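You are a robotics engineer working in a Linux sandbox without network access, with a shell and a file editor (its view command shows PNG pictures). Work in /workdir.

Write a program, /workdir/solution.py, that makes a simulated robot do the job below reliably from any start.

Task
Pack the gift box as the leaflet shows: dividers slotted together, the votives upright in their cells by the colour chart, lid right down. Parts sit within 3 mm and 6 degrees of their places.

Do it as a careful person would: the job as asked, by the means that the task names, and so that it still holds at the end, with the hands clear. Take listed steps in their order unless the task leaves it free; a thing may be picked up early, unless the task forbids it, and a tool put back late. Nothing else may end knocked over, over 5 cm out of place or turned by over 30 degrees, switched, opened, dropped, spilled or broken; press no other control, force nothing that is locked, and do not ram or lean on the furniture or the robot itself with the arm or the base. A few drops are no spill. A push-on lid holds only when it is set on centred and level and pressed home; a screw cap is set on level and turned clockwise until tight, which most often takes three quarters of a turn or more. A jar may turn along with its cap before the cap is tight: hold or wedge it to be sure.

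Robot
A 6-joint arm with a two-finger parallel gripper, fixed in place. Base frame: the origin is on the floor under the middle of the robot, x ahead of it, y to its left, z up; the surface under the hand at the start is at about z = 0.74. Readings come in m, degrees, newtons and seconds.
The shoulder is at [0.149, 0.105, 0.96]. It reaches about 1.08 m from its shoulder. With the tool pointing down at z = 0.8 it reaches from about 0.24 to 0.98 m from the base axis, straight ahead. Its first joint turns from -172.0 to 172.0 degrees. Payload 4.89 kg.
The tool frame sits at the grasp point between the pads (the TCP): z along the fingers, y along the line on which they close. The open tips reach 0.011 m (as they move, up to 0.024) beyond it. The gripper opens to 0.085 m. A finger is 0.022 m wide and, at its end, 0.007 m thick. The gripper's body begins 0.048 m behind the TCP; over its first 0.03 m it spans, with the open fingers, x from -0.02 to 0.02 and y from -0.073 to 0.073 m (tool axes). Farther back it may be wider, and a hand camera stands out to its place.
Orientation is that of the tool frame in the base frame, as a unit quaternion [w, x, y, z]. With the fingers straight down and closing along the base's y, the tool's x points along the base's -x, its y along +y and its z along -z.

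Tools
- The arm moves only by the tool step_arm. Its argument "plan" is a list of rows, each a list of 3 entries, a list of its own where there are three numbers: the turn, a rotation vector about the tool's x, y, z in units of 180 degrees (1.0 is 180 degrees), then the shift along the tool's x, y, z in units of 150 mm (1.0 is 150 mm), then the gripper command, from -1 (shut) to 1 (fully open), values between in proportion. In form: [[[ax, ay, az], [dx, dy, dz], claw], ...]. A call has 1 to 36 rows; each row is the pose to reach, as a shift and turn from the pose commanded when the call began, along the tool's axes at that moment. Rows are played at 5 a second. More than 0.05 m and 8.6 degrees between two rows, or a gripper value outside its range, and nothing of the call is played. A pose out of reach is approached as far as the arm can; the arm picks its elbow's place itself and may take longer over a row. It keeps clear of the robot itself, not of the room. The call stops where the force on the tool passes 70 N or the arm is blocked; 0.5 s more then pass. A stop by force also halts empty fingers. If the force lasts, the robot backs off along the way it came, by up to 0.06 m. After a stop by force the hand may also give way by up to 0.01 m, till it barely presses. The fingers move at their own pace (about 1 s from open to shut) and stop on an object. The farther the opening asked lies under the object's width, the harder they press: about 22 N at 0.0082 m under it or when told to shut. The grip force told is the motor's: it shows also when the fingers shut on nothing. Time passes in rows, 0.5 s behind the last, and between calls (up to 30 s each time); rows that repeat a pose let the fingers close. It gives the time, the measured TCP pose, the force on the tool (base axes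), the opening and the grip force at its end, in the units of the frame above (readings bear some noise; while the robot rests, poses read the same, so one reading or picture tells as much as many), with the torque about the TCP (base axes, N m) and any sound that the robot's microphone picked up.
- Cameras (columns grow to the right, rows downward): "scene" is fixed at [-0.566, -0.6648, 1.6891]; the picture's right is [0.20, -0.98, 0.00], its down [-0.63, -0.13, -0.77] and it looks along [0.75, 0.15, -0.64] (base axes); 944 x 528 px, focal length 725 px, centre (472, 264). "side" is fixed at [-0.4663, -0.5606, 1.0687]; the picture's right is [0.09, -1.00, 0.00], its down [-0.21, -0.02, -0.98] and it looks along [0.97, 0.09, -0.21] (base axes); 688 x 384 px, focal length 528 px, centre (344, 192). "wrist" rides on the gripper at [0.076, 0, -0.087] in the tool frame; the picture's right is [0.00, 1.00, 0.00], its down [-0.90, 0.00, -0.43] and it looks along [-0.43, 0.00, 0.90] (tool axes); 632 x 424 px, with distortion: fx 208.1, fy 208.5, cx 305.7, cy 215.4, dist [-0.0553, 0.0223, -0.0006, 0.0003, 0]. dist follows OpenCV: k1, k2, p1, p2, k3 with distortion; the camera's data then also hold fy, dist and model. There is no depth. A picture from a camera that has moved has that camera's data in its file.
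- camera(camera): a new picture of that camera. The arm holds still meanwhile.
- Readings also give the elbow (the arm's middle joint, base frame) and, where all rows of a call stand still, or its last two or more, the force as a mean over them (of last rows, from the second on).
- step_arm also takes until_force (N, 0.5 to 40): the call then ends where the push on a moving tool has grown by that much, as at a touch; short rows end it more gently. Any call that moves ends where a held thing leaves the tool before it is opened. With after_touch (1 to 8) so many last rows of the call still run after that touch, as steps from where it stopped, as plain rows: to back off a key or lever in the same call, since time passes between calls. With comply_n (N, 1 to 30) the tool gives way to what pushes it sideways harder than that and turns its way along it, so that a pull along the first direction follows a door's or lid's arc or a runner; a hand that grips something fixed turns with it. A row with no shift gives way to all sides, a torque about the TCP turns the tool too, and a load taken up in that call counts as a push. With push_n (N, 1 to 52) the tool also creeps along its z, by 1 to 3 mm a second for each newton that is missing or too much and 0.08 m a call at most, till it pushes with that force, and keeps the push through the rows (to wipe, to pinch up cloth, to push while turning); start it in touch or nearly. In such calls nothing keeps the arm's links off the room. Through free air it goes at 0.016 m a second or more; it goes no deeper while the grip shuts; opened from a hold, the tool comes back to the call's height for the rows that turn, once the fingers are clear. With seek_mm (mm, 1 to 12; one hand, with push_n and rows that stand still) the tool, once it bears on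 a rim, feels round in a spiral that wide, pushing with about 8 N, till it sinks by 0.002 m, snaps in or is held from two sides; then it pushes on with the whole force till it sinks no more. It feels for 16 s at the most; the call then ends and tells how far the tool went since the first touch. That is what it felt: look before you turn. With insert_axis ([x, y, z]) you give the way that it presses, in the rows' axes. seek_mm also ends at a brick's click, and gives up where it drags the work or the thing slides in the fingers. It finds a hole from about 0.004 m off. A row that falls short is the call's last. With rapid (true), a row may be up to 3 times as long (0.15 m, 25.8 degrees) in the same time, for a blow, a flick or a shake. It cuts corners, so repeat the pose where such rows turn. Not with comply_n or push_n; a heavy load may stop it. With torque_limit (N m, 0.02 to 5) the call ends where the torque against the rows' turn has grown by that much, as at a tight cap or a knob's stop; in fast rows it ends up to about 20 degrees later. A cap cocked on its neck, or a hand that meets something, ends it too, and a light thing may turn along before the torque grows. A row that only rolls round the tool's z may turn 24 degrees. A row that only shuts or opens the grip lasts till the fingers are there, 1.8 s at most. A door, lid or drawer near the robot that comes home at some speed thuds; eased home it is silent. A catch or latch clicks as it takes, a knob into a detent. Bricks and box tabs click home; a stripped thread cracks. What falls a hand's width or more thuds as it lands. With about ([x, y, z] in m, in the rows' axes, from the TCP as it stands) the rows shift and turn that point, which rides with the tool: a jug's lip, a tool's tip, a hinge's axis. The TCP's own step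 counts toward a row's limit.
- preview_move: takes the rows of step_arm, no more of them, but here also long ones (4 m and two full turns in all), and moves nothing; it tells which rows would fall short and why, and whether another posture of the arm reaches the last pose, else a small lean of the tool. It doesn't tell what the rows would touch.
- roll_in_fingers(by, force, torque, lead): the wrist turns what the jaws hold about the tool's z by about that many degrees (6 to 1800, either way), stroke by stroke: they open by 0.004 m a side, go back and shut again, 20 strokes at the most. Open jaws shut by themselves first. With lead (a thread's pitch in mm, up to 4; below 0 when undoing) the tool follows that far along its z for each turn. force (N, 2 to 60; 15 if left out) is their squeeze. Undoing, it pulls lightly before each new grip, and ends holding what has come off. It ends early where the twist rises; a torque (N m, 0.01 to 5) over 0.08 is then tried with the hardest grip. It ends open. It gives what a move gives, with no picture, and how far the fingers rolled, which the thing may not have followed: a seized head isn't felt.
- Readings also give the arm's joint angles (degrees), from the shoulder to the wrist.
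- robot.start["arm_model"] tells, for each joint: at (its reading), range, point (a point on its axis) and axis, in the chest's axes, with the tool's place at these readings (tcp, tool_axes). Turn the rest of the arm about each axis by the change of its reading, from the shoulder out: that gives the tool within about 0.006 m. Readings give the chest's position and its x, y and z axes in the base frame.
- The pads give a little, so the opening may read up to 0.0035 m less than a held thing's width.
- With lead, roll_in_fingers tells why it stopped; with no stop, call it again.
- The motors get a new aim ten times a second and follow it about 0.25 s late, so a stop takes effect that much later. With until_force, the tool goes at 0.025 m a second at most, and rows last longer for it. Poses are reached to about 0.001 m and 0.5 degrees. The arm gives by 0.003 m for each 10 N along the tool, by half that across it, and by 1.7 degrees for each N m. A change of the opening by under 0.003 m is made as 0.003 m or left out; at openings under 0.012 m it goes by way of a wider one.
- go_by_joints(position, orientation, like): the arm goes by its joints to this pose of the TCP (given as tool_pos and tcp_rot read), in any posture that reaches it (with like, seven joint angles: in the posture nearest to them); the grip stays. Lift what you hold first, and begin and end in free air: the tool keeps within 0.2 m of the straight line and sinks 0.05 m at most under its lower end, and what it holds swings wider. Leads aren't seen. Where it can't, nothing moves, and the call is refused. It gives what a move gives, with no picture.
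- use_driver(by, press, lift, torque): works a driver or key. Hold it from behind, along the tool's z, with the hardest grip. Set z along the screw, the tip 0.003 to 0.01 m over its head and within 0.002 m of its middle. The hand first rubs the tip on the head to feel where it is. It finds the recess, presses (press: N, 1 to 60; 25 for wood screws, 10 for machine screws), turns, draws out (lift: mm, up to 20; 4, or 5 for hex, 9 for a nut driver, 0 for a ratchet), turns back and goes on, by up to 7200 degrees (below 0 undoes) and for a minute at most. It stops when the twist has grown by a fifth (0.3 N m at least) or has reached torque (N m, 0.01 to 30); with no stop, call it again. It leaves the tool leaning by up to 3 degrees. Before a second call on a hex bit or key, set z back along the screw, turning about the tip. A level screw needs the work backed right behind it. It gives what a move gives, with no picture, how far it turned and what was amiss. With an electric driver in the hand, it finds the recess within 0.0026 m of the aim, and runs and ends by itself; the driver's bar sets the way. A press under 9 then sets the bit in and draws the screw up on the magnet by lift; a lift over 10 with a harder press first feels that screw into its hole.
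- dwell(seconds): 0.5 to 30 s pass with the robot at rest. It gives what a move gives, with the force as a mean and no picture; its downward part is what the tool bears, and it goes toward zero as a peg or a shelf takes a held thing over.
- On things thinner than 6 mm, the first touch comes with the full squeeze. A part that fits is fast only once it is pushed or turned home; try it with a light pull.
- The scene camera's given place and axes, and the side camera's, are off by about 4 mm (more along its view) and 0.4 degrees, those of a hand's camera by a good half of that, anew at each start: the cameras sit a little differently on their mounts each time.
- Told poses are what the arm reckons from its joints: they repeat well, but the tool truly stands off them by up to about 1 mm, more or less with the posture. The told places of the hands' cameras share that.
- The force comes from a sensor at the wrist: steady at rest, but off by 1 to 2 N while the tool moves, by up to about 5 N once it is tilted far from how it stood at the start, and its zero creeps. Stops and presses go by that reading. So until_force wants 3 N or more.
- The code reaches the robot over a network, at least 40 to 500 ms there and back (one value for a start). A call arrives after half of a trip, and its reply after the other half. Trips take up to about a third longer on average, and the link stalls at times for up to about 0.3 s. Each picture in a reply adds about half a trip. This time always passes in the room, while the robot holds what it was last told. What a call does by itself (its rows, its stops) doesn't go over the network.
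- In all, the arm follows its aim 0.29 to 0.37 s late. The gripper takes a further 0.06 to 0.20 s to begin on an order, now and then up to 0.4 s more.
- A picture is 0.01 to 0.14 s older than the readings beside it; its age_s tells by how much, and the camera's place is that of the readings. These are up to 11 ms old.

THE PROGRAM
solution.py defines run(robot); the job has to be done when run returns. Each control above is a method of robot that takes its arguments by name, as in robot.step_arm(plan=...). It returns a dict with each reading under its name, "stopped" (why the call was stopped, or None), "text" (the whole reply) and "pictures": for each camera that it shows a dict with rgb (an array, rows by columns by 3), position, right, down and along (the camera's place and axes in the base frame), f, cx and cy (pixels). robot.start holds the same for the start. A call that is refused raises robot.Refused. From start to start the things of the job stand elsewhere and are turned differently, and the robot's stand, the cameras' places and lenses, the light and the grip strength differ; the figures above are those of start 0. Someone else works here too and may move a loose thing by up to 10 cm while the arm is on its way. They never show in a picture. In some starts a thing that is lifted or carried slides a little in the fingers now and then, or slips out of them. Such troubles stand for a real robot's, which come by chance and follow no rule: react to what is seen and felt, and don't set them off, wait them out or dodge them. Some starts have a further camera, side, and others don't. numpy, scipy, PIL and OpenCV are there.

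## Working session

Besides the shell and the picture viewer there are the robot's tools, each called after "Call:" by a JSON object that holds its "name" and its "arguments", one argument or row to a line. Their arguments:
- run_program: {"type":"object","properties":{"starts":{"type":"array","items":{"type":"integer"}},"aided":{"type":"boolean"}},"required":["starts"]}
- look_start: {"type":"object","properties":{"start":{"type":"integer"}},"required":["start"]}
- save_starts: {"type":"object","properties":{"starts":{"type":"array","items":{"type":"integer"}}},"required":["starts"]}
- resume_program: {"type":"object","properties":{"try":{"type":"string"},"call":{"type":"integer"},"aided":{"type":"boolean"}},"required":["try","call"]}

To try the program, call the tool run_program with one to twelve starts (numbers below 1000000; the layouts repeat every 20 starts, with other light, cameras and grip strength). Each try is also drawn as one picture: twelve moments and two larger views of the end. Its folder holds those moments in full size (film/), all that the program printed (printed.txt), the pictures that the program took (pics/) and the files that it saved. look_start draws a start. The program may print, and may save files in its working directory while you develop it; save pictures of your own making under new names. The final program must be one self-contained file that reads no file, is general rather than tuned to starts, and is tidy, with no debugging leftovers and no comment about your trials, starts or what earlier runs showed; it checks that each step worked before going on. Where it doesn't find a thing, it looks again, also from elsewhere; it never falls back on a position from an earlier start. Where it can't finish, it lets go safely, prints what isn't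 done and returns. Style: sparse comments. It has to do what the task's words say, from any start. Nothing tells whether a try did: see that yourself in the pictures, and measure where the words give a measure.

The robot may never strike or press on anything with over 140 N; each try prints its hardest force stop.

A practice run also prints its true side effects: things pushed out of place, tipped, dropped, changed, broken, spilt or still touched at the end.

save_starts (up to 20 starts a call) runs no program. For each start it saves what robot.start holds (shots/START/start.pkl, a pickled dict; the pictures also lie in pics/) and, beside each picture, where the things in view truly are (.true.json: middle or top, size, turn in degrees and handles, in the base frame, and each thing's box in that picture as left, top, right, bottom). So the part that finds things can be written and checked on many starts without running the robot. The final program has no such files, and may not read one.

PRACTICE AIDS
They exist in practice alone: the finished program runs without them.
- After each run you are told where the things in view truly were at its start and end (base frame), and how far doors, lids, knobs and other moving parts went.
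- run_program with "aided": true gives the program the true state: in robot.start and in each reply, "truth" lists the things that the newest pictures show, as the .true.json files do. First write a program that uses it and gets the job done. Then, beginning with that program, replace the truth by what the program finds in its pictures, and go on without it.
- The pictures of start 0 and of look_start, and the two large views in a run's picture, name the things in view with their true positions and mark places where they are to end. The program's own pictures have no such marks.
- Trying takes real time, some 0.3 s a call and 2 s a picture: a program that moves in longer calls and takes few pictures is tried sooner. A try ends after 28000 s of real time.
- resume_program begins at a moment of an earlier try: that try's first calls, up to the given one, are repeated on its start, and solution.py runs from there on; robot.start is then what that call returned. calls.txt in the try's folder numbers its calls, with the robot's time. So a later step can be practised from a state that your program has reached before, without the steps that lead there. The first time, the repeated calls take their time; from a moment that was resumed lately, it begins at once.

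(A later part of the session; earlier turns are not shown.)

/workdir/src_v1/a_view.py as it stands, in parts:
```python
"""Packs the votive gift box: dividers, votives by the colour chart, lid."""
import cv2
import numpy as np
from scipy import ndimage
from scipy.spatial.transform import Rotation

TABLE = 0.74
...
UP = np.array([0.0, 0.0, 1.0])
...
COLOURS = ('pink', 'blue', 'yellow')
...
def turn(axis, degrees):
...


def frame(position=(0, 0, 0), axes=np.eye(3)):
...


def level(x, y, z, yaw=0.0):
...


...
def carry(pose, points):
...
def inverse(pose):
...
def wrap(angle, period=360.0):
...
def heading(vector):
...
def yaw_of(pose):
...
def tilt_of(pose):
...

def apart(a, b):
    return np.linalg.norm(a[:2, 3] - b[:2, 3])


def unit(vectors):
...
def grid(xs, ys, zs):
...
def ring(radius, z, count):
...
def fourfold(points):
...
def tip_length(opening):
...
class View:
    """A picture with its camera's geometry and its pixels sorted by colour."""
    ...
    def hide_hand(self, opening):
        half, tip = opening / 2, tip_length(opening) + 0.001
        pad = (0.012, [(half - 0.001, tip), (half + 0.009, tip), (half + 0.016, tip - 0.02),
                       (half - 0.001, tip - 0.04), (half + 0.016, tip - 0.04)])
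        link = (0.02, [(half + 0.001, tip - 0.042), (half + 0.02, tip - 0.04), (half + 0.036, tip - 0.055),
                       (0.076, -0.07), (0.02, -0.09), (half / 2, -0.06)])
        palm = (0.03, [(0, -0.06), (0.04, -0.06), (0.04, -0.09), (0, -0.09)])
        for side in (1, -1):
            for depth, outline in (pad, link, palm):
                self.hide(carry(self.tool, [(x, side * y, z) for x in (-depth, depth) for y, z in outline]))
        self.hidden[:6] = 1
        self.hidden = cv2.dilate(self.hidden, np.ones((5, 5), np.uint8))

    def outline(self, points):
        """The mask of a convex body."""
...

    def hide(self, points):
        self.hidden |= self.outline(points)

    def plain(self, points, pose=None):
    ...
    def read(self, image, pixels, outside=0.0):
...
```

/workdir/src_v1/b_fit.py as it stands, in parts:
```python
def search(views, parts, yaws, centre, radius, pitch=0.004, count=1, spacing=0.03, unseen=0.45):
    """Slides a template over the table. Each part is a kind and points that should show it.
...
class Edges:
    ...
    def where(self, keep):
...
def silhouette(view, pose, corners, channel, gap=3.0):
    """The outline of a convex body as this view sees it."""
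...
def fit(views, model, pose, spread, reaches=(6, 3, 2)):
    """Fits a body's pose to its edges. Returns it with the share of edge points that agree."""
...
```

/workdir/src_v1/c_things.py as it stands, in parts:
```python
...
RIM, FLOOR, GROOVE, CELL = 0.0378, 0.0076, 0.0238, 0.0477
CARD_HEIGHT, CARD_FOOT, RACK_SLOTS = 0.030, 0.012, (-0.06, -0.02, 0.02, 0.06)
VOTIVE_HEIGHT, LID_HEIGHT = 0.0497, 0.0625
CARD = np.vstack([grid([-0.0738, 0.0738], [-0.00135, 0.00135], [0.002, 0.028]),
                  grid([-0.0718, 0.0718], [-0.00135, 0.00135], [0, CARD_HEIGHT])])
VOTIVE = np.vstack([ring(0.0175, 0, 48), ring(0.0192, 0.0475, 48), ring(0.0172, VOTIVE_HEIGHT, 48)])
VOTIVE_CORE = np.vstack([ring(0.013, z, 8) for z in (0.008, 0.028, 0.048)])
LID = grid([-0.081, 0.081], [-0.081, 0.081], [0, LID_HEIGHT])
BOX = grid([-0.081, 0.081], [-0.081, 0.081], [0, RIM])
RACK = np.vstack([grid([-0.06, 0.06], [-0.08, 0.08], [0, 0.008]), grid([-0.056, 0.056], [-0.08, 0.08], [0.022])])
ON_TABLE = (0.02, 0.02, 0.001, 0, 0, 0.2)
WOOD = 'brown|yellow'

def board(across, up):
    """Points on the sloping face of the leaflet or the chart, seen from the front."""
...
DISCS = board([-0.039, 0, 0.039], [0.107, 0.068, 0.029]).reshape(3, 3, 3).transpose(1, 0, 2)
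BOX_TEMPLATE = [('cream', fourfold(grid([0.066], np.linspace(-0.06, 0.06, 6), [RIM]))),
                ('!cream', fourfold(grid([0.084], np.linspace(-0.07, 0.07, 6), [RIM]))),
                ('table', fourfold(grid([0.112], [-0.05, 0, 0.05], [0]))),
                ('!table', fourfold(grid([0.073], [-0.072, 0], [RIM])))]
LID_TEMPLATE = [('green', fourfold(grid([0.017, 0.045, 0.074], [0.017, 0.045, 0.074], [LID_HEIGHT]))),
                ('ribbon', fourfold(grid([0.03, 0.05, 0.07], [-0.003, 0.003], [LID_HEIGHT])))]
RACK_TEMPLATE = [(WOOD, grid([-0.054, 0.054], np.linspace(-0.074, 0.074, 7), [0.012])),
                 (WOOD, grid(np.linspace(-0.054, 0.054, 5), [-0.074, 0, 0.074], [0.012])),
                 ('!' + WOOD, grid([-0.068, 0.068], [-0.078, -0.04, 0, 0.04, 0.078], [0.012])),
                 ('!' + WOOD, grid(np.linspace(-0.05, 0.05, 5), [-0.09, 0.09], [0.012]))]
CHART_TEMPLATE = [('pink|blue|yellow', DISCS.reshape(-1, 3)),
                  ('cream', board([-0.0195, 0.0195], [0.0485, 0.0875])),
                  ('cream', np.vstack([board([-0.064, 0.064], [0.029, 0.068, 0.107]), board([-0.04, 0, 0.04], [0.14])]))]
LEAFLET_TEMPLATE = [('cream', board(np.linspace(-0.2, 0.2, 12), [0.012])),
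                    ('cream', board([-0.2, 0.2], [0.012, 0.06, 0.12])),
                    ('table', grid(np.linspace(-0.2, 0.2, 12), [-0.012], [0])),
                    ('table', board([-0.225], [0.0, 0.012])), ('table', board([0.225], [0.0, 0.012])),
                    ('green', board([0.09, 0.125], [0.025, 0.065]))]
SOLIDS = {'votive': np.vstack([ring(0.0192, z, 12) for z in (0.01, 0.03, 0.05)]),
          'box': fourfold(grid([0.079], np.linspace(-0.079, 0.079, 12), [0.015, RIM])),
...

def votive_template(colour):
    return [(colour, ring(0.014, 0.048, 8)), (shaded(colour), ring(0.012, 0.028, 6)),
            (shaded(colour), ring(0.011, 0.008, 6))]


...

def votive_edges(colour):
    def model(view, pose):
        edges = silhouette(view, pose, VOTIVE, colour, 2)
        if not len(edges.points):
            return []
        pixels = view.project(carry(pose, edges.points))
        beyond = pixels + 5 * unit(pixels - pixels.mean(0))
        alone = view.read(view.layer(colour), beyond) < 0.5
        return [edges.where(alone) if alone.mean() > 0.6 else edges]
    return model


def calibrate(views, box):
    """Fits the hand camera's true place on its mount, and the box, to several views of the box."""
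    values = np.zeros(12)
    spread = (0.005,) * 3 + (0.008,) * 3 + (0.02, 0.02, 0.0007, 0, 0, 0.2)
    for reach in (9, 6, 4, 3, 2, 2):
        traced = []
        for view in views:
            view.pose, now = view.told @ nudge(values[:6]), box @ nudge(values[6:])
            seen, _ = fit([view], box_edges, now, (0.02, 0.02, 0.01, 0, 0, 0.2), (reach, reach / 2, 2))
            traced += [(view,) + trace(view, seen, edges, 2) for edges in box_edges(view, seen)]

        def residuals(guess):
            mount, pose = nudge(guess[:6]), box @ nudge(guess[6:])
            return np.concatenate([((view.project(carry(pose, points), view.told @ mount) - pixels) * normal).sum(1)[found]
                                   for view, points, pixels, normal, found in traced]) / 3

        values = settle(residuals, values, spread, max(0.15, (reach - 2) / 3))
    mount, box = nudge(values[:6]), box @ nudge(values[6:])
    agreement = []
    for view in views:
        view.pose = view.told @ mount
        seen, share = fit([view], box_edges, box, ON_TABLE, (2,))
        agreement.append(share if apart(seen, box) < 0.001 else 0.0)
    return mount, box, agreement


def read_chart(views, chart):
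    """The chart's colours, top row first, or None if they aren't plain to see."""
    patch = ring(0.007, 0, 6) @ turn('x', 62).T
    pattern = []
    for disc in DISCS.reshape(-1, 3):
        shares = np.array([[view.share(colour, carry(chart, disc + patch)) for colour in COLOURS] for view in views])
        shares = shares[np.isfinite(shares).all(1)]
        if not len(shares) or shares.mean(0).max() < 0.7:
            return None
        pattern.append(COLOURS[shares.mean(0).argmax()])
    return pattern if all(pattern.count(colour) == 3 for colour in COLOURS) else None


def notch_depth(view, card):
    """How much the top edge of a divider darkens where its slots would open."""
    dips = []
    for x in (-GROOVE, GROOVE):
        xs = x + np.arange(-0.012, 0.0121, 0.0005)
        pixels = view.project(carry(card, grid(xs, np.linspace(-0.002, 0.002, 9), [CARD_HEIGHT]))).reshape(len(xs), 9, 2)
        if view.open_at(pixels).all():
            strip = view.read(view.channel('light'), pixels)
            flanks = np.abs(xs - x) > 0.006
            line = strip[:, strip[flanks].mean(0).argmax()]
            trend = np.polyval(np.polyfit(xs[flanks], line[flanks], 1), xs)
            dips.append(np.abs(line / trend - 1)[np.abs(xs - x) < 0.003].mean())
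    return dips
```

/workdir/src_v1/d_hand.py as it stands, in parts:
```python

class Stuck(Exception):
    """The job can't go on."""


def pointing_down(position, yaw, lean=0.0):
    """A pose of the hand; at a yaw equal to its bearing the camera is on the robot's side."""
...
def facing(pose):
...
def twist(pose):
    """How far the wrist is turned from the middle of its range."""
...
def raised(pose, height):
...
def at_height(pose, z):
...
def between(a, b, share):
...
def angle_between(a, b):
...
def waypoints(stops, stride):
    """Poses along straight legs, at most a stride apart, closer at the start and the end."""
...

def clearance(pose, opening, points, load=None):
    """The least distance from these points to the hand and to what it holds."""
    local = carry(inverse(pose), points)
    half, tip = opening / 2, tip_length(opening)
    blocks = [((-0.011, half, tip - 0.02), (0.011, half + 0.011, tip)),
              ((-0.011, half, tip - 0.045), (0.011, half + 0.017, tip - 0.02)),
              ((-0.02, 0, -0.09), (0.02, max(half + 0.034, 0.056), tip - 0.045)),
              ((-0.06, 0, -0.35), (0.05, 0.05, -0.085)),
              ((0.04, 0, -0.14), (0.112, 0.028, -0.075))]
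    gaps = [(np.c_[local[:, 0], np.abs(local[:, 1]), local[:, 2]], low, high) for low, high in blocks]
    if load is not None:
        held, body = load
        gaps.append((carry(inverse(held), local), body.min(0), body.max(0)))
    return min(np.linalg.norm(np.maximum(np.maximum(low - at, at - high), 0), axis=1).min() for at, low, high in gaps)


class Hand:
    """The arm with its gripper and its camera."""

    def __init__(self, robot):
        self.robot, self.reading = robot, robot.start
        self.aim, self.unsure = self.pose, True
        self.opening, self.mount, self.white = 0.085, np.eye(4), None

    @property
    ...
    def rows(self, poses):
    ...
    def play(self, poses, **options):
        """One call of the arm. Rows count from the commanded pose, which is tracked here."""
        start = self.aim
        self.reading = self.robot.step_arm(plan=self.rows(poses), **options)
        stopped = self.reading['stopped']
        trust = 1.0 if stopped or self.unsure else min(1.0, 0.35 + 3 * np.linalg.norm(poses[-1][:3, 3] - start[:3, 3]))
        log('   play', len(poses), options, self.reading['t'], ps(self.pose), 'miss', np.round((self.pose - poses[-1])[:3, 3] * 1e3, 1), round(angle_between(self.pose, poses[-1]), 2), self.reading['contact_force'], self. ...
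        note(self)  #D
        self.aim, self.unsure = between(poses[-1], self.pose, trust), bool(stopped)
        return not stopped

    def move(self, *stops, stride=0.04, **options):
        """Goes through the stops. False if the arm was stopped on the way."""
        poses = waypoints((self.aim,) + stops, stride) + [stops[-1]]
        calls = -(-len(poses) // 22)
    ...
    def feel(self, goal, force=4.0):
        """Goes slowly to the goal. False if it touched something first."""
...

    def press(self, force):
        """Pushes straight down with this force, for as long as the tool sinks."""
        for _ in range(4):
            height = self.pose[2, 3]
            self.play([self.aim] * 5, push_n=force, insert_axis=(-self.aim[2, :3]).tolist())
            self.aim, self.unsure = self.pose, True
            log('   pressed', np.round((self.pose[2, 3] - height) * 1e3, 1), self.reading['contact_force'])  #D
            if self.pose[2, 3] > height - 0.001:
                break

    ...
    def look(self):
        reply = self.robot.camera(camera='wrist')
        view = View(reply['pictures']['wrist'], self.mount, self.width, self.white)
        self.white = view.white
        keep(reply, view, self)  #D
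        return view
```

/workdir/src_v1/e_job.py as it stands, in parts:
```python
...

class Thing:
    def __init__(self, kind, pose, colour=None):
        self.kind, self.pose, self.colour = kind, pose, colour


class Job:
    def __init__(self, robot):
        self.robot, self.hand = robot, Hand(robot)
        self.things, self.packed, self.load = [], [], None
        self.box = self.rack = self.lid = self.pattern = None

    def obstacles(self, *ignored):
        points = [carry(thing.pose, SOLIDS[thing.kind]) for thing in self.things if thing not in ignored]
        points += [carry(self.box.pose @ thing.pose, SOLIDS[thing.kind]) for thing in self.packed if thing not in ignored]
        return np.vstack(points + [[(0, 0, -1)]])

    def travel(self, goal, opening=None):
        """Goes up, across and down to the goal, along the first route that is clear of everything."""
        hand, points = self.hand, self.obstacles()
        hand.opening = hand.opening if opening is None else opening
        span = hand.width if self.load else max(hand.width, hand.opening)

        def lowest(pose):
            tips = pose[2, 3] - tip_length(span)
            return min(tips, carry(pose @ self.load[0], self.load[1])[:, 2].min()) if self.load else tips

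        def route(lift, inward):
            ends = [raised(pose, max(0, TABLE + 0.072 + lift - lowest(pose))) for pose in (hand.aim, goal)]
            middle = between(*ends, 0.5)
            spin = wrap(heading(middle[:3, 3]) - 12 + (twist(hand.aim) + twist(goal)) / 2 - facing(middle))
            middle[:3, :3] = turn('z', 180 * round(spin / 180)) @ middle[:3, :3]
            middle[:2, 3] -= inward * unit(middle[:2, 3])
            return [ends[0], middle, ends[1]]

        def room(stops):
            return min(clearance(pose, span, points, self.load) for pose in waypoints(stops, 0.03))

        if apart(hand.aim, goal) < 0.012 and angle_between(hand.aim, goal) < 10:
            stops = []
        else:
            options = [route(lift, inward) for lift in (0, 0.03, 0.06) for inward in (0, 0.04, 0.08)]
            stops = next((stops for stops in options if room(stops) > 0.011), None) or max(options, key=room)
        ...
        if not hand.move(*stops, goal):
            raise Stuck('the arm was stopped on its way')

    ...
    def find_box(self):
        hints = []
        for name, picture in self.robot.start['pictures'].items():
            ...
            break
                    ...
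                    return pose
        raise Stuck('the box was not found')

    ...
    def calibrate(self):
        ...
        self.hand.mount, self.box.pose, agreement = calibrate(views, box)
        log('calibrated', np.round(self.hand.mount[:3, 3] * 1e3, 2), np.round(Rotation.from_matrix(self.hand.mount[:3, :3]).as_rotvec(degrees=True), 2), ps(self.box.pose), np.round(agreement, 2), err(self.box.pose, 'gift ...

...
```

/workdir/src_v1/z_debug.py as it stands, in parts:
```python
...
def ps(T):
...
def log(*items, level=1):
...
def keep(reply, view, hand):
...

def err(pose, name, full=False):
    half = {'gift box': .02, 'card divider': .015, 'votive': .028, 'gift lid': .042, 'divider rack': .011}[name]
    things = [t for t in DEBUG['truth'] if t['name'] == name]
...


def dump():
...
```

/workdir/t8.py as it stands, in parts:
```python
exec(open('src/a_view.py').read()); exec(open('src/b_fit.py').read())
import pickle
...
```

View /workdir/pics/a.png

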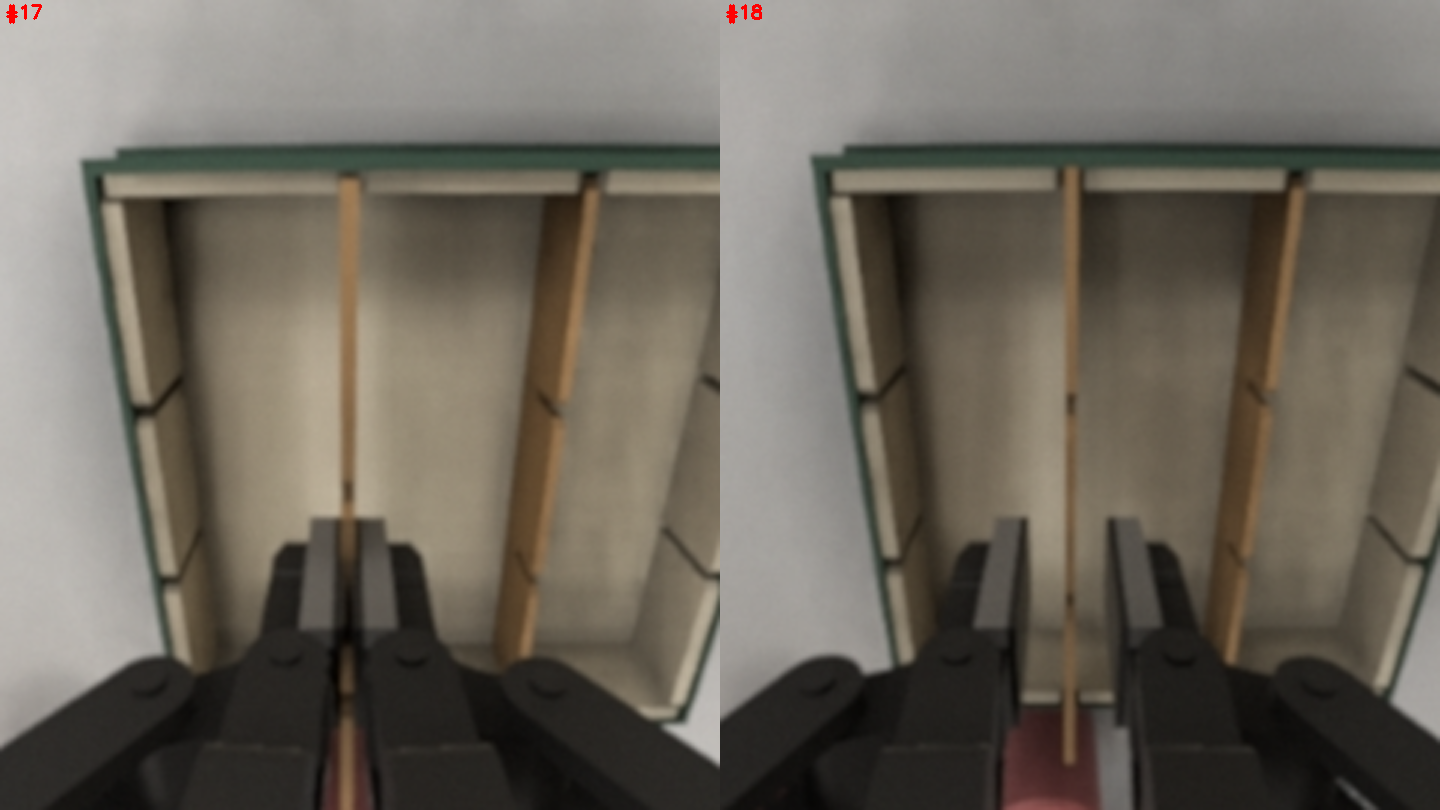

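```bash
cd /workdir && python3 - <<'EOF'
import re
p='src/a_view.py'; s=open(p).read()
s=s.replace('import cv2\nimport numpy as np\nfrom scipy import ndimage\n','import copy\n\nimport cv2\nimport numpy as np\nfrom scipy import ndimage\nfrom scipy.spatial import cKDTree\n')
s=s.replace('''    def hide(self, points):
        self.hidden |= self.outline(points)
''','''    def without(self, bodies):
        """The same view with these bodies masked out."""
        other = copy.copy(self)
        other.hidden = np.bitwise_or.reduce([self.hidden] + [self.outline(points) for points in bodies])
        return other
''')
s=s.replace("self.hide(carry(self.tool, [(x, side * y, z) for x in (-depth, depth) for y, z in outline]))",
 "corners = [(x, side * y, z) for x in (-depth, depth) for y, z in outline]\n                self.hidden |= self.outline(carry(self.tool, corners))")
open(p,'w').write(s)

p='src/c_things.py'; s=open(p).read()
s=s.replace("VOTIVE_CORE = np.vstack([ring(0.013, z, 8) for z in (0.008, 0.028, 0.048)])\n","")
s=s.replace("ON_TABLE = (0.02, 0.02, 0.001, 0, 0, 0.2)\n","BODIES = {'card': CARD, 'votive': VOTIVE, 'lid': LID}\nON_TABLE = (0.02, 0.02, 0.001, 0, 0, 0.2)\nANYHOW = (0.01, 0.01, 0.01, 0.2, 0.2, 0.2)\n")
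a=s.index("SOLIDS = {"); b=s.index("def votive_template")
s=s[:a]+'''PACKED_TEMPLATE = [('!table', fourfold(grid([0.073], np.linspace(-0.072, 0.048, 6), [RIM]))),
                   ('table', fourfold(grid([0.112], [-0.05, 0, 0.05], [0]))),
                   ('!green', grid([-CELL, 0, CELL], [-CELL, 0, CELL], [RIM])),
                   ('green|cream|dark', fourfold(grid([0.0765], np.linspace(-0.072, 0.048, 6), [RIM]))),
                   ('!cream', fourfold(grid([0.084], np.linspace(-0.07, 0.07, 6), [RIM])))]
TEMPLATES = {'box': (BOX_TEMPLATE, range(0, 90, 6), 0.35), 'lid': (LID_TEMPLATE, range(0, 90, 6), 0.4),
             'rack': (RACK_TEMPLATE, range(0, 180, 6), 0.3), 'chart': (CHART_TEMPLATE, range(0, 360, 8), 0.45),
             'leaflet': (LEAFLET_TEMPLATE, range(0, 360, 3), 0.4)}


def span(half, step=0.006):
    return np.linspace(-half, half, int(2 * half / step) + 2)


SOLIDS = {'votive': np.vstack([ring(0.019, z, 16) for z in (0.002, 0.018, 0.034, 0.05)]),
          'box': np.vstack([fourfold(grid([0.071, 0.079], span(0.079), [RIM])),
                            fourfold(grid([0.079], span(0.079), [0.019])), grid(span(0.07, 0.02), span(0.07, 0.02), [FLOOR])]),
          'lid': np.vstack([fourfold(grid([0.081], span(0.081, 0.01), [0, 0.03, LID_HEIGHT])),
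                            grid(span(0.07, 0.02), span(0.07, 0.02), [LID_HEIGHT]), ring(0.0125, 0.084, 6)]),
          'rack': np.vstack([grid(span(0.06, 0.01), span(0.08, 0.01), [0.008]),
                             grid([-0.056, -0.043, 0.043, 0.056], span(0.08), [0.022])]),
          'card': grid(span(0.074), [0], [0, 0.015, CARD_HEIGHT]),
          'chart': np.vstack([board(span(0.07, 0.02), np.linspace(0, 0.157, 9)), grid(span(0.07, 0.02), [0.08], [0, 0.06])]),
          'leaflet': np.vstack([board(span(0.21, 0.02), np.linspace(0, 0.3, 16)), grid(span(0.21, 0.02), [0.07, 0.14], [0, 0.1])])}


'''+s[b:]
s=s.replace('''def votive_edges(colour):
    def model(view, pose):
        edges = silhouette(view, pose, VOTIVE, colour, 2)
''','''def votive_edges(colour, above=-1.0):
    def model(view, pose):
        edges = silhouette(view, pose, VOTIVE, colour, 2)
        edges = edges.where(edges.points[:, 2] > above)
''')
s=s.replace('''def calibrate(views, box):''','''class Thing:
    """A body; its sort is a votive's colour, or whether a divider's slots are to face up or down."""

    def __init__(self, kind, pose, sort=None):
        self.kind, self.pose, self.sort = kind, pose, sort

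    def __str__(self):
        return {'card': f'divider (slots {self.sort})', 'votive': f'{self.sort} votive'}.get(self.kind, self.kind)

    def at(self, pose):
        return Thing(self.kind, pose, self.sort)

    def like(self, other):
        return (self.kind, self.sort) == (other.kind, other.sort)

    @property
    def edges(self):
        models = {'box': box_edges, 'lid': lid_edges, 'rack': rack_edges, 'card': card_edges}
        return models.get(self.kind) or votive_edges(self.sort)


def calibrate(views, box):''')
open(p,'w').write(s)

p='src/d_hand.py'; s=open(p).read()
s=s.replace('''class Stuck(Exception):''','''class Setback(Exception):
    """A step didn't work; the table has to be looked over before going on."""


class Stuck(Exception):''')
a=s.index("def clearance("); b=s.index("class Hand:")
s=s[:a]+'''def hand_blocks(opening):
    """Boxes that enclose one half of the hand, in the tool's frame."""
    half, tip = opening / 2, tip_length(opening)
    return np.array([((-0.011, half, tip - 0.008), (0.011, half + 0.008, tip)),
                     ((-0.011, half, tip - 0.02), (0.011, half + 0.011, tip - 0.008)),
                     ((-0.011, half, tip - 0.045), (0.011, half + 0.017, tip - 0.02)),
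                     ((-0.02, 0, -0.09), (0.02, max(half + 0.034, 0.056), tip - 0.045)),
                     ((-0.06, 0, -0.35), (0.05, 0.05, -0.085)),
                     ((0.04, 0, -0.14), (0.112, 0.028, -0.075))])


def underside(pose, opening, load=None):
    """The height above the table of the lowest point of the hand and of what it holds."""
    blocks = hand_blocks(opening)
    up = pose[2, :3] * (1, -np.sign(pose[2, 1]), 1)
    lowest = pose[2, 3] + (blocks * up).min(1).sum(1).min()
    return min(lowest, carry(pose @ load.pose, BODIES[load.kind])[:, 2].min() if load else lowest) - TABLE


def clearance(pose, opening, points, load=None):
    """The least distance from these points to the hand and to what it holds."""
    local = carry(inverse(pose), points)
    folded = np.c_[local[:, 0], np.abs(local[:, 1]), local[:, 2]]
    gaps = [(folded, low, high) for low, high in hand_blocks(opening)]
    if load:
        gaps.append((carry(inverse(load.pose), local), BODIES[load.kind].min(0), BODIES[load.kind].max(0)))
    return np.sqrt(min((np.maximum(np.maximum(low - at, at - high), 0) ** 2).sum(1).min() for at, low, high in gaps))


'''+s[b:]
s=s.replace('''        self.opening, self.mount, self.white = 0.085, np.eye(4), None
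''','''        self.opening, self.load, self.grip = 0.085, None, 0.0
        self.mount, self.white = np.eye(4), None
''')
s=s.replace('''bool(stopped)
        return not stopped
''','''bool(stopped)
        if self.load and (self.width < self.grip / 2 or 'left the tool' in (stopped or '')):
            lost, self.load = self.load, None
            raise Setback(f'the {lost} slipped out of the fingers')
        return not stopped
''')
a=s.index("    def press(")
s=s[:a]+'''    def wiggle(self, start, depth):
        """Sinks from the start in small circles, so that an edge finds its way into a slot."""
        radii = 0.0015 * np.minimum(1, np.minimum(np.arange(1, 25) / 2, np.arange(23, -1, -1) / 4))
        self.play([frame(turn('z', 45 * k) @ (radius, 0, -depth * k / 23)) @ start for k, radius in enumerate(radii)],
                  until_force=8)

    def press(self, force):
        """Pushes straight down with this force, for as long as the tool sinks."""
        for _ in range(5):
            height = self.pose[2, 3]
            self.play([self.aim] * 5, push_n=force, insert_axis=(-self.aim[2, :3]).tolist())
            self.aim, self.unsure = self.pose, True
            log('   pressed', np.round((self.pose[2, 3] - height) * 1e3, 1), self.reading['contact_force'])  #D
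            if self.pose[2, 3] > height - 0.001:
                break

    def set_fingers(self, opening):
        self.opening = opening
        self.play([self.aim] * 2)

    def let_go(self, opening):
        self.load = None
        self.set_fingers(opening)

    def reaches(self, *poses):
        reply = self.robot.preview_move(plan=self.rows(poses))
        log('   preview', reply['text'], level=2)  #D
        return 'every row is in reach' in reply['text']

    def look(self):
        reply = self.robot.camera(camera='wrist')
        view = View(reply['pictures']['wrist'], self.mount, self.width, self.white)
        self.white = view.white
        keep(reply, view, self)  #D
        return view
'''
open(p,'w').write(s)
EOF
rm src/e_job.py
cat > src/e_bench.py <<'EOF'


class Bench:
    """What stands where on the table, and how the hand gets about above it."""

    def __init__(self, robot):
        self.robot, self.hand = robot, Hand(robot)
        self.fixtures, self.loose, self.places, self.packed = {}, [], [], []
        self.ground = None

    @property
    def box(self):
        return self.fixtures['box']

    def everything(self):
        return [*self.fixtures.values(), *self.loose, *(place.at(self.box.pose @ place.pose) for place in self.packed)]

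    def obstacles(self, *ignored):
        points = [carry(thing.pose, SOLIDS[thing.kind]) for thing in self.everything() if thing not in ignored]
        return np.vstack(points + [[(0, 0, -1)]])

    def route(self, start, goal, opening, load):
        """Stops that lead up, across and over the goal, clear of everything if that can be had."""
        points = self.obstacles()

        def stops(lift, inward):
            ends = [raised(pose, max(0, 0.08 + lift - underside(pose, opening, load))) for pose in (start, goal)]
            middle = between(*ends, 0.5)
            spin = wrap(heading(middle[:3, 3]) - 12 + (twist(start) + twist(goal)) / 2 - facing(middle))
            middle[:3, :3] = turn('z', 180 * round(spin / 180)) @ middle[:3, :3]
            middle[:2, 3] -= inward * unit(middle[:2, 3])
            return [ends[0], middle, ends[1]]

        def room(option):
            return min(clearance(pose, opening, points, load) for pose in waypoints(option, 0.03))

        options = [stops(lift, inward) for lift in (0, 0.03, 0.06) for inward in (0, 0.04, 0.08)]
        return next((option for option in options if room(option) > 0.011), None) or max(options, key=room)

    def travel(self, goal, opening=None):
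        hand = self.hand
        hand.opening = hand.opening if opening is None else opening
        near = apart(hand.aim, goal) < 0.02 and angle_between(hand.aim, goal) < 10
        stops = [] if near else self.route(hand.aim, goal, max(hand.width, hand.opening), hand.load)
        if not hand.move(*stops, goal, stride=0.03 if hand.load else 0.04):
            raise Setback('the arm was stopped on its way')

    def look_from(self, pose, opening=0.085):
        self.travel(pose, opening)
        return self.hand.look()

    def overview(self, place, side=0.0, reach=1.0):
        spot = turn('z', side) @ np.array([place[0], place[1], 1.09])
        spot[:2] = unit(spot[:2]) * np.clip(reach * np.linalg.norm(spot[:2]), 0.38, 0.7)
        if not self.fixtures and self.hand.aim[2, 3] < 1.07:
            self.hand.move(at_height(self.hand.aim, 1.09))
        return self.look_from(pointing_down(spot, heading(spot)))

    def overviews(self, place, wide=False):
        stations = ((-50, 1.0), (-15, 0.7), (12, 1.3), (42, 1.2)) if wide else ((22, 1.0), (0, 1.0), (-28, 1.0))
        return [self.overview(place, side, reach) for side, reach in stations]

    def box_area(self):
        """Roughly where the box is: first by a fixed camera's hint, else by looking around."""
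        pictures = self.robot.start['pictures']
        hints = [] if 'scene' not in pictures else search(
            [View(pictures['scene'])], BOX_TEMPLATE, range(0, 90, 10), (0, 0), 1.0, pitch=0.008, count=2, spacing=0.1)
        for spot in [pose[:2, 3] for _, pose in hints] + [turn('z', k)[:2, 0] * 0.55 for k in (-40, 0, 40, -80, 80)]:
            if 0.3 < np.linalg.norm(spot) < 0.95:
                score, pose = search([self.overview(spot)], BOX_TEMPLATE, range(0, 90, 6), spot, 0.4, pitch=0.005)[0]
                log('box', round(score, 2), ps(pose))  #D
                if score > TEMPLATES['box'][2]:
                    return pose[:2, 3]
        raise Stuck('the box was not found')

    def find_fixtures(self, views, place):
        """Finds the large things in the views. Returns the kinds that weren't seen."""
        unseen = []
        for kind, (template, yaws, least) in TEMPLATES.items():
            known = self.fixtures.get(kind)
            template = PACKED_TEMPLATE if kind == 'box' and known else template
            centre, radius = (known.pose[:2, 3], 0.16) if known and kind != 'lid' else (place, 0.6)
            score, pose = search(views, template, yaws, centre, radius, pitch=0.005)[0]
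            log(kind, round(score, 2), ps(pose))  #D
            if score < least:
                unseen.append(kind)
                continue
            if known:
                pose = turned_like(pose, known.pose, yaws.stop)
            self.fixtures[kind] = Thing(kind, pose)
        return unseen

    def survey(self):
        """Finds the large things, reads the chart and sets the places in the box."""
        self.fixtures, place = {}, self.box_area()
        views = self.overviews(place)
        if self.find_fixtures(views, place):
            self.find_fixtures(views + self.overviews(place, wide=True), place)
        for kind in set(TEMPLATES) - set(self.fixtures):
            raise Setback(f'the {kind} was not found')
        pattern = self.read_chart()
        self.calibrate()
        self.box.pose = turned_like(self.box.pose, self.fixtures['leaflet'].pose, 90)
        cells = [level(x, y, FLOOR) for y in (CELL, 0, -CELL) for x in (-CELL, 0, CELL)]
        self.places = [Thing('card', level(0, y, FLOOR), 'up') for y in (GROOVE, -GROOVE)]
        self.places += [Thing('card', level(x, 0, FLOOR, 90), 'down') for x in (GROOVE, -GROOVE)]
        self.places += [Thing('votive', cell, colour) for colour in COLOURS
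                        for cell, wanted in zip(cells, pattern) if wanted == colour]

    def read_chart(self):
        chart = self.fixtures['chart']
        for x, z in ((0, 0.3), (-0.06, 0.27), (0.06, 0.27)):
            view = self.look_from(pointing_down(carry(chart.pose, (x, -0.1, z)), yaw_of(chart.pose) + 90, 18))
            score, pose = search([view], CHART_TEMPLATE, range(0, 360, 4), chart.pose[:2, 3], 0.14, pitch=0.003)[0]
            pattern = chart_colours(view, pose)
            log('chart', round(score, 2), ps(pose), pattern)  #D
            if score > 0.6 and pattern:
                chart.pose = pose
                return pattern
        raise Setback('the colour chart could not be read')

    def calibrate(self):
        views, box = [], self.box.pose
        for yaw, lean, z in ((-12, 0, 0.9), (-72, 0, 0.84), (-12, 15, 0.85), (48, 0, 0.84)):
            views.append(self.look_from(pointing_down((*box[:2, 3], z), heading(box[:3, 3]) + yaw, lean)))
            if len(views) == 1:
                box = search(views, BOX_TEMPLATE, range(0, 90, 3), box[:2, 3], 0.12, pitch=0.003)[0][1]
        mount, box, agreement = fit_mount(views, box)
        log('calibrated', np.round(mount[:3, 3] * 1e3, 2), np.round(Rotation.from_matrix(mount[:3, :3]).as_rotvec(degrees=True), 2), ps(box), np.round(agreement, 2), err(box, 'gift box'))  #D
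        if min(agreement) < 0.6:
            raise Setback('the views of the box do not agree')
        self.hand.mount, self.box.pose = mount, box

    def refit(self, thing, view, reaches=(4, 2)):
        """Measures the box or the rack afresh, past the votives in it and the load in the hand."""
        bodies = [carry(self.box.pose @ place.pose, VOTIVE * 1.05) for place in self.packed if place.kind == 'votive']
        if self.hand.load:
            bodies.append(carry(view.tool @ self.hand.load.pose, BODIES[self.hand.load.kind] * 1.08))
        pose, share = fit([view.without(bodies)], thing.edges, thing.pose, (0.01, 0.01, 0.0005, 0, 0, 0.1), reaches)
        log('  refit', thing, round(share, 2), 'shift', np.round((pose - thing.pose)[:3, 3] * 1e3, 1), round(wrap(yaw_of(pose) - yaw_of(thing.pose)), 2), err(pose, thing.kind))  #D
        if share < (0.6 if thing is self.box else 0.35):
            raise Setback(f'the {thing} is not where it was')
        thing.pose = at_height(pose, np.clip(pose[2, 3], TABLE - 0.001, TABLE + 0.001))

    def sits_right(self, place, view):
        """Whether the view shows a votive of the right colour upright in the middle of this cell."""
        pose = self.box.pose @ place.pose
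        seen, share = fit([view], votive_edges(place.sort, 0.035), pose, (0.01, 0.01, 0, 0, 0, 0), (5, 2))
        colour = view.share(place.sort, carry(seen, ring(0.012, VOTIVE_HEIGHT, 12)))
        log('  sits', place, round(share, 2), round(colour, 2), np.round((seen - pose)[:2, 3] * 1e3, 1), err(seen, 'votive'))  #D
        return share > 0.6 and colour > 0.7 and apart(seen, pose) < 0.0024

    def inspect_box(self):
        """Measures the box, and counts every votive that doesn't sit right as not packed."""
        box = self.box
        view = self.look_from(pointing_down((*box.pose[:2, 3], 0.88), heading(box.pose[:3, 3]) - 12, -10))
        self.refit(box, view, (10, 5, 2))
        wrong = [place for place in self.packed if place.kind == 'votive' and not self.sits_right(place, view)]
        self.packed = [place for place in self.packed if place not in wrong]
        return not wrong

    def find_cards(self):
        rack = self.fixtures['rack']
        options = [pointing_down((*rack.pose[:2, 3], 0.88), yaw_of(rack.pose) + k) for k in (90, 270)]
        view = self.look_from(min(options, key=lambda pose: abs(twist(pose))))
        self.refit(rack, view, (10, 5, 2))
        cards = []
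        for y in RACK_SLOTS:
            pose, share = fit([view], card_end_edges, rack.pose @ level(0, y, CARD_FOOT), (0.01, 0.003, 0.0005, 0, 0, 0.02))
            ends = view.share(WOOD, carry(pose, grid([-0.069, 0.069], [0], [0.008, 0.015, 0.022])))
            dips = notch_depth(view, pose)
            log('  slot', y, round(share, 2), round(ends, 2), np.round(dips, 2), err(pose, 'card'))  #D
            if share > 0.75 and ends > 0.6 and dips:
                cards.append(Thing('card', pose, 'up' if np.mean(dips) > 0.17 else 'down'))
        return cards

    def find_votives(self, views):
        votives = []
        for colour in COLOURS:
            for score, pose in search(views, votive_template(colour), [0], self.box.pose[:2, 3], 0.6, pitch=0.003, count=4):
                pose, share = fit(views, votive_edges(colour), pose, (0.01, 0.01, 0, 0, 0, 0), (3, 2))
                log(colour, round(score, 2), round(share, 2), ps(pose))  #D
                if score > 0.7 and share > 0.6 and np.abs((inverse(self.box.pose) @ pose)[:2, 3]).max() > 0.09:
                    votives.append(Thing('votive', pose, colour))
        return votives

    def missing(self):
        """The places that have no part standing ready for them."""
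        spare, short = list(self.loose), []
        for place in self.places:
            if place not in self.packed:
                match = [thing for thing in spare if thing.like(place)]
                spare.remove(match[0]) if match else short.append(place)
        return short

    def take_stock(self):
        """Finds everything anew. Returns the views, and a part that isn't ready to be picked, if any."""
        place = self.box.pose[:2, 3]
        views = self.overviews(place)
        unseen = self.find_fixtures(views, place)
        lid = self.fixtures['lid']
        lid.pose, share = fit(views, lid_edges, lid.pose, ANYHOW)
        log('lid', round(share, 2), ps(lid.pose))  #D
        if 'lid' in unseen or share < 0.6 or tilt_of(lid.pose) > 3 or lid.pose[2, 3] > TABLE + 0.006:
            return views, lid
        lid.pose = level(*lid.pose[:2, 3], TABLE, yaw_of(lid.pose))
        if 'box' in unseen:
            views += self.overviews(place, wide=True)
            self.find_fixtures(views, place)
        self.loose = self.find_votives(views)
        if self.packed:
            self.inspect_box()
        if any(place.kind == 'card' and place not in self.packed for place in self.places):
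            self.loose += self.find_cards()
        if self.ground is None:
            self.ground = cv2.convexHull(np.float32(self.obstacles(self.fixtures['leaflet'], self.fixtures['chart'])[:-1, :2]))
        return views, next(iter(self.missing()), None)

    def free_spots(self, radius):
        """Clear places within the part of the table that the things stood on, the roomiest first."""
        spots = grid(span(0.9, 0.025), span(0.9, 0.025), [TABLE])
        spots = spots[[cv2.pointPolygonTest(self.ground, (x, y), True) > radius / 2 for x, y, _ in spots]]
        gaps = cKDTree(self.obstacles()[:, :2]).query(spots[:, :2])[0]
        merit = np.minimum(gaps, radius + 0.08) - 0.1 * np.abs(np.linalg.norm(spots[:, :2], axis=1) - 0.6)
        return [spots[k] for k in np.argsort(-merit) if gaps[k] > radius + 0.01]
EOF
cat > src/f_job.py <<'EOF'


def easiest(poses):
    return min(poses, key=lambda pose: abs(twist(pose)))


def retreat(pose):
    """The steepest way up that keeps the pads from rubbing on what is between them."""
    return unit(UP - pose[:3, 1] * pose[2, 1])


def backed(pose, distance):
    return frame(retreat(pose) * distance) @ pose


class Job(Bench):
    """Packs the box, step by step."""

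    def sight(self, thing, model, spread, reaches, limit):
        pose, share = fit([self.hand.look()], model, thing.pose, spread, reaches)
        log('  sight', thing, round(share, 2), np.round((pose - thing.pose)[:3, 3] * 1e3, 1), err(pose, thing.kind))  #D
        if share < 0.6 or apart(pose, thing.pose) > limit:
            raise Setback(f'the {thing} is not where it was')
        return pose

    def reach_for(self, grasp):
        hand = self.hand
        if not (hand.move(backed(grasp, 0.03)) and hand.feel(grasp)):
            hand.move(backed(hand.aim, 0.03))
            raise Setback('the fingers touched something')

    def close_on(self, thing, width, opening=0.0):
        hand = self.hand
        wide = hand.opening
        hand.set_fingers(opening)
        log('  grip', hand.width, hand.reading['gripper_force'])  #D
        if not max(width - 0.004, width / 2) < hand.width < width + 0.003:
            hand.set_fingers(wide)
            hand.move(backed(hand.aim, 0.04))
            raise Setback(f'the grip missed the {thing}')
        self.loose = [other for other in self.loose if other is not thing]
        hand.load, hand.grip = thing.at(inverse(hand.aim) @ thing.pose), hand.width

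    def pick(self, thing, grasp, opening, width, model, spread):
        """Picks a thing that stands ready, looking at it from above and again before the fingers close."""
        self.travel(raised(grasp, 0.055), opening)
        seen = self.sight(thing, model, spread, (9, 4, 2), 0.01)
        grasp, thing.pose = seen @ inverse(thing.pose) @ grasp, seen
        self.reach_for(grasp)
        self.sight(thing, model, spread, (5, 2), 0.003)
        self.close_on(thing, width)

    def goal_for(self, pose, turns):
        """The hand's pose that sets the load at this pose, or at one that is the same but for a turn."""
        return easiest(pose @ level(0, 0, 0, k) @ inverse(self.hand.load.pose) for k in turns)

    def check_load(self, view, spread):
        """Measures how the load sits in the fingers now."""
        load = self.hand.load
        seen, share = fit([view], load.edges, view.tool @ load.pose, spread)
        log('  held', round(share, 2), np.round((inverse(view.tool @ load.pose) @ seen)[:3, 3] * 1e3, 1), np.round(Rotation.from_matrix((inverse(view.tool @ load.pose) @ seen)[:3, :3]).as_rotvec(degrees=True), 2), err(seen, load.kind))  #D
        if share > 0.55:
            load.pose = inverse(view.tool) @ seen
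        return share > 0.55

    def release(self, opening):
        self.hand.let_go(opening)
        self.hand.move(backed(self.hand.aim, 0.05))

    def slot_card(self, holder, slot, mouth):
        """Lowers the held divider into a slot of the box or the rack. Returns how high it stays."""
        hand = self.hand
        goal = self.goal_for(holder.pose @ slot, (0, 180))
        view = self.look_from(frame(0.012 * goal[:3, 0]) @ raised(goal, mouth + 0.014), None)
        self.refit(holder, view)
        self.check_load(view, (0.005, 0.001, 0, 0, 0, 0.02))
        turn_ = round(wrap(yaw_of(goal @ hand.load.pose) - yaw_of(holder.pose @ slot)) / 180) * 180
        goal = self.goal_for(holder.pose @ slot, (turn_,))
        goal = dev_offset(goal, holder)  #D
        hand.move(raised(goal, mouth + 0.008))
        if hand.feel(raised(goal, mouth + 0.002), 6):
            hand.wiggle(raised(goal, mouth + 0.002), 0.008)
        hand.feel(raised(goal, -0.004), 6)
        hand.press(6)
        log('  seated', np.round((hand.pose - goal)[:3, 3] * 1e3, 1), hand.reading['contact_force'])  #D
        return hand.pose[2, 3] - goal[2, 3]

    def pack_card(self, card, place):
        hand = self.hand
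        grasp = easiest(pointing_down(card.pose[:3, 3] + (0, 0, 0.034), yaw_of(card.pose) + k) for k in (0, 180))
        self.pick(card, grasp, 0.028, 0.0027, card_end_edges, (0.005, 0.003, 0.0005, 0, 0, 0.03))
        hand.move(raised(hand.aim, 0.025), stride=0.015)
        if self.slot_card(self.box, place.pose, RIM - FLOOR) > 0.008:
            hand.move(raised(hand.aim, 0.045), stride=0.015)
            raise Setback('the divider did not go down')
        hand.let_go(0.016)
        hand.move(raised(hand.aim, 0.03))
        hand.set_fingers(0.0)
        top = carry(self.box.pose @ place.pose, (0, 0.0035, CARD_HEIGHT + tip_length(0)))
        home = pointing_down(top, facing(hand.aim))
        hand.feel(raised(home, -0.004), 4)
        hand.press(6)
        height = hand.pose[2, 3] - home[2, 3]
        log('  tamped', round(height * 1e3, 1), hand.reading['contact_force'])  #D
        hand.move(raised(home, 0.04))
        self.refit(self.box, hand.look())
        log('  placed', err(self.box.pose @ place.pose, 'card'))  #D
        if abs(height) > 0.002:
            raise Setback('the divider is not right down')
        self.packed.append(place)

    def pack_votive(self, votive, place):
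        hand, points = self.hand, self.obstacles(votive)
        top = votive.pose[:3, 3] + (0, 0, VOTIVE_HEIGHT - 0.017 + tip_length(0.038))
        grasp = max((pointing_down(top, heading(top) + k) for k in range(-105, 90, 15)),
                    key=lambda pose: min(clearance(pose, 0.056, points), 0.012) - 2e-5 * abs(twist(pose)))
        votive.pose = level(*votive.pose[:3, 3], facing(grasp))
        self.pick(votive, grasp, 0.056, 0.0385, votive.edges, (0.02, 0.02, 0, 0, 0, 0))
        diagonals = (45, 135, 225, 315)
        view = self.look_from(raised(self.goal_for(self.box.pose @ place.pose, diagonals), 0.072), None)
        self.refit(self.box, view)
        before = hand.load.pose
        if not self.check_load(view, (0.005, 0, 0.005, 0, 0, 0)) or apart(before, hand.load.pose) > 0.002:
            raise Setback(f'the {votive} has shifted in the fingers')
        goal = self.goal_for(self.box.pose @ place.pose, diagonals)
        hand.move(raised(goal, 0.045))
        hand.feel(raised(goal, -0.006), 4)
        if hand.pose[2, 3] > goal[2, 3] + 0.002:
            hand.press(4)
        log('  seated', np.round((hand.pose - goal)[:3, 3] * 1e3, 1), hand.reading['contact_force'])  #D
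        if hand.pose[2, 3] > goal[2, 3] + 0.014:
            raise Setback(f'the {votive} did not go down')
        self.release(0.048)
        view = hand.look()
        self.packed.append(place)
        self.refit(self.box, view)
        log('  placed', err(self.box.pose @ place.pose, 'votive'))  #D
        if not self.sits_right(place, view):
            self.packed.remove(place)
            raise Setback(f'the {votive} does not sit right')

    def close(self):
        hand, lid = self.hand, self.fixtures['lid']
        knob = lid.pose[:3, 3] + (0, 0, LID_HEIGHT + 0.003 + tip_length(0.025))
        grasps = [pointing_down(knob, heading(knob), lean) for lean in (0, 8, 16, 24, 30)]
        grasp = next((pose for pose in grasps if hand.reaches(frame(0.01 * unit(knob * (1, 1, 0))) @ raised(pose, 0.09))), grasps[-1])
        self.pick(lid, grasp, 0.05, 0.0255, lid_edges, ON_TABLE)
        del self.fixtures['lid']
        seat, quarters = level(0, 0, 0.008), (0, 90, 180, 270)
        goal = self.goal_for(self.box.pose @ seat, quarters)
        view = self.look_from(frame(-0.07 * unit(goal[:3, 0] * (1, 1, 0))) @ raised(goal, 0.072), None)
        self.refit(self.box, view)
        if not self.check_load(view, ANYHOW):
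            raise Setback('the lid has shifted in the fingers')
        goal = self.goal_for(self.box.pose @ seat, quarters)
        hand.move(raised(goal, 0.072), raised(goal, 0.06))
        hand.feel(raised(goal, -0.008), 5)
        if hand.pose[2, 3] > goal[2, 3] + 0.015:
            hand.wiggle(at_height(goal, hand.pose[2, 3]), 0.005)
        hand.press(6)
        log('  touched', np.round((hand.pose - goal)[:3, 3] * 1e3, 1), hand.reading['contact_force'])  #D
        if hand.pose[2, 3] > goal[2, 3] + 0.012:
            raise Setback('the lid did not go down')
        hand.press(16)
        log('  seated', np.round((hand.pose - goal)[:3, 3] * 1e3, 1), hand.reading['contact_force'])  #D
        lid.pose = self.box.pose @ seat
        self.fixtures['lid'] = lid
        self.release(0.05)
        lid.pose, share = fit([self.look_from(raised(hand.aim, 0.03), None)], lid_edges, lid.pose, ANYHOW)
        offset = (inverse(self.box.pose @ seat) @ lid.pose)[:3, 3]
        log('  placed', round(share, 2), np.round(offset * 1e3, 1), round(tilt_of(lid.pose), 1), err(lid.pose, 'lid'))  #D
        if share < 0.6 or offset[2] > 0.003 or tilt_of(lid.pose) > 2 or np.linalg.norm(offset[:2]) > 0.006:
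            raise Setback('the lid is not right down')

    def pack(self):
        for place in self.places:
            if place not in self.packed:
                ready = [thing for thing in self.loose if thing.like(place)]
                part = min(ready, key=lambda thing: apart(thing.pose, self.box.pose))
                log('PACK', place)  #D
                (self.pack_card if place.kind == 'card' else self.pack_votive)(part, place)
        if not self.inspect_box():
            raise Setback('a votive does not sit right')
        log('PACK lid')  #D
        self.close()
EOF
cat > src/h_run.py <<'EOF'


def run(robot):
    job = Job(robot)
    try:
        for _ in range(4):
            try:
                if job.hand.load:
                    raise Stuck('holding')
                if not job.places:
                    job.survey()
                views, stray = job.take_stock()
                if stray:
                    raise Stuck(f'stray {stray}')
                job.pack()
                break
            except Setback as reason:
                log('SETBACK', reason, job.hand.reading['t'], level=0)  #D
    except Stuck as reason:
        print('Not done:', reason)
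    finally:  #D
        dump()  #D
EOF
python3 - <<'EOF'
p='/workdir/src/c_things.py'; s=open(p).read()
s=s.replace("def calibrate(views, box):","def fit_mount(views, box):")
a=s.index("def read_chart"); b=s.index("def notch_depth")
s=s[:a]+'''def chart_colours(view, chart):
    """The chart's colours, top row first, or None if they aren't plain to see."""
    patch = ring(0.007, 0, 6) @ turn('x', 62).T
    shares = np.array([[view.share(colour, carry(chart, disc + patch)) for colour in COLOURS]
                       for disc in DISCS.reshape(-1, 3)])
    pattern = [COLOURS[k] for k in shares.argmax(1)]
    return pattern if (shares.max(1) > 0.7).all() and all(pattern.count(colour) == 3 for colour in COLOURS) else None


'''+s[b:]
open(p,'w').write(s)
p='/workdir/src/a_view.py'; s=open(p).read()
s=s.replace('''def apart(a, b):''','''def turned_like(pose, other, period):
    """Of the poses that look the same, the one whose heading is nearest to the other's."""
    return pose @ level(0, 0, 0, period * round(wrap(yaw_of(other) - yaw_of(pose)) / period))


def apart(a, b):''')
open(p,'w').write(s)
p='/workdir/src/z_debug.py'; s=open(p).read()
s=s.replace("def err(pose, name, full=False):\n","def dev_offset(goal, holder):\n    return goal\n\n\ndef err(pose, name, full=False):\n    name = {'box': 'gift box', 'card': 'card divider', 'lid': 'gift lid', 'rack': 'divider rack'}.get(name, name)\n")
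open(p,'w').write(s)
EOF
python3 build.py
```

```text
1178 lines
```

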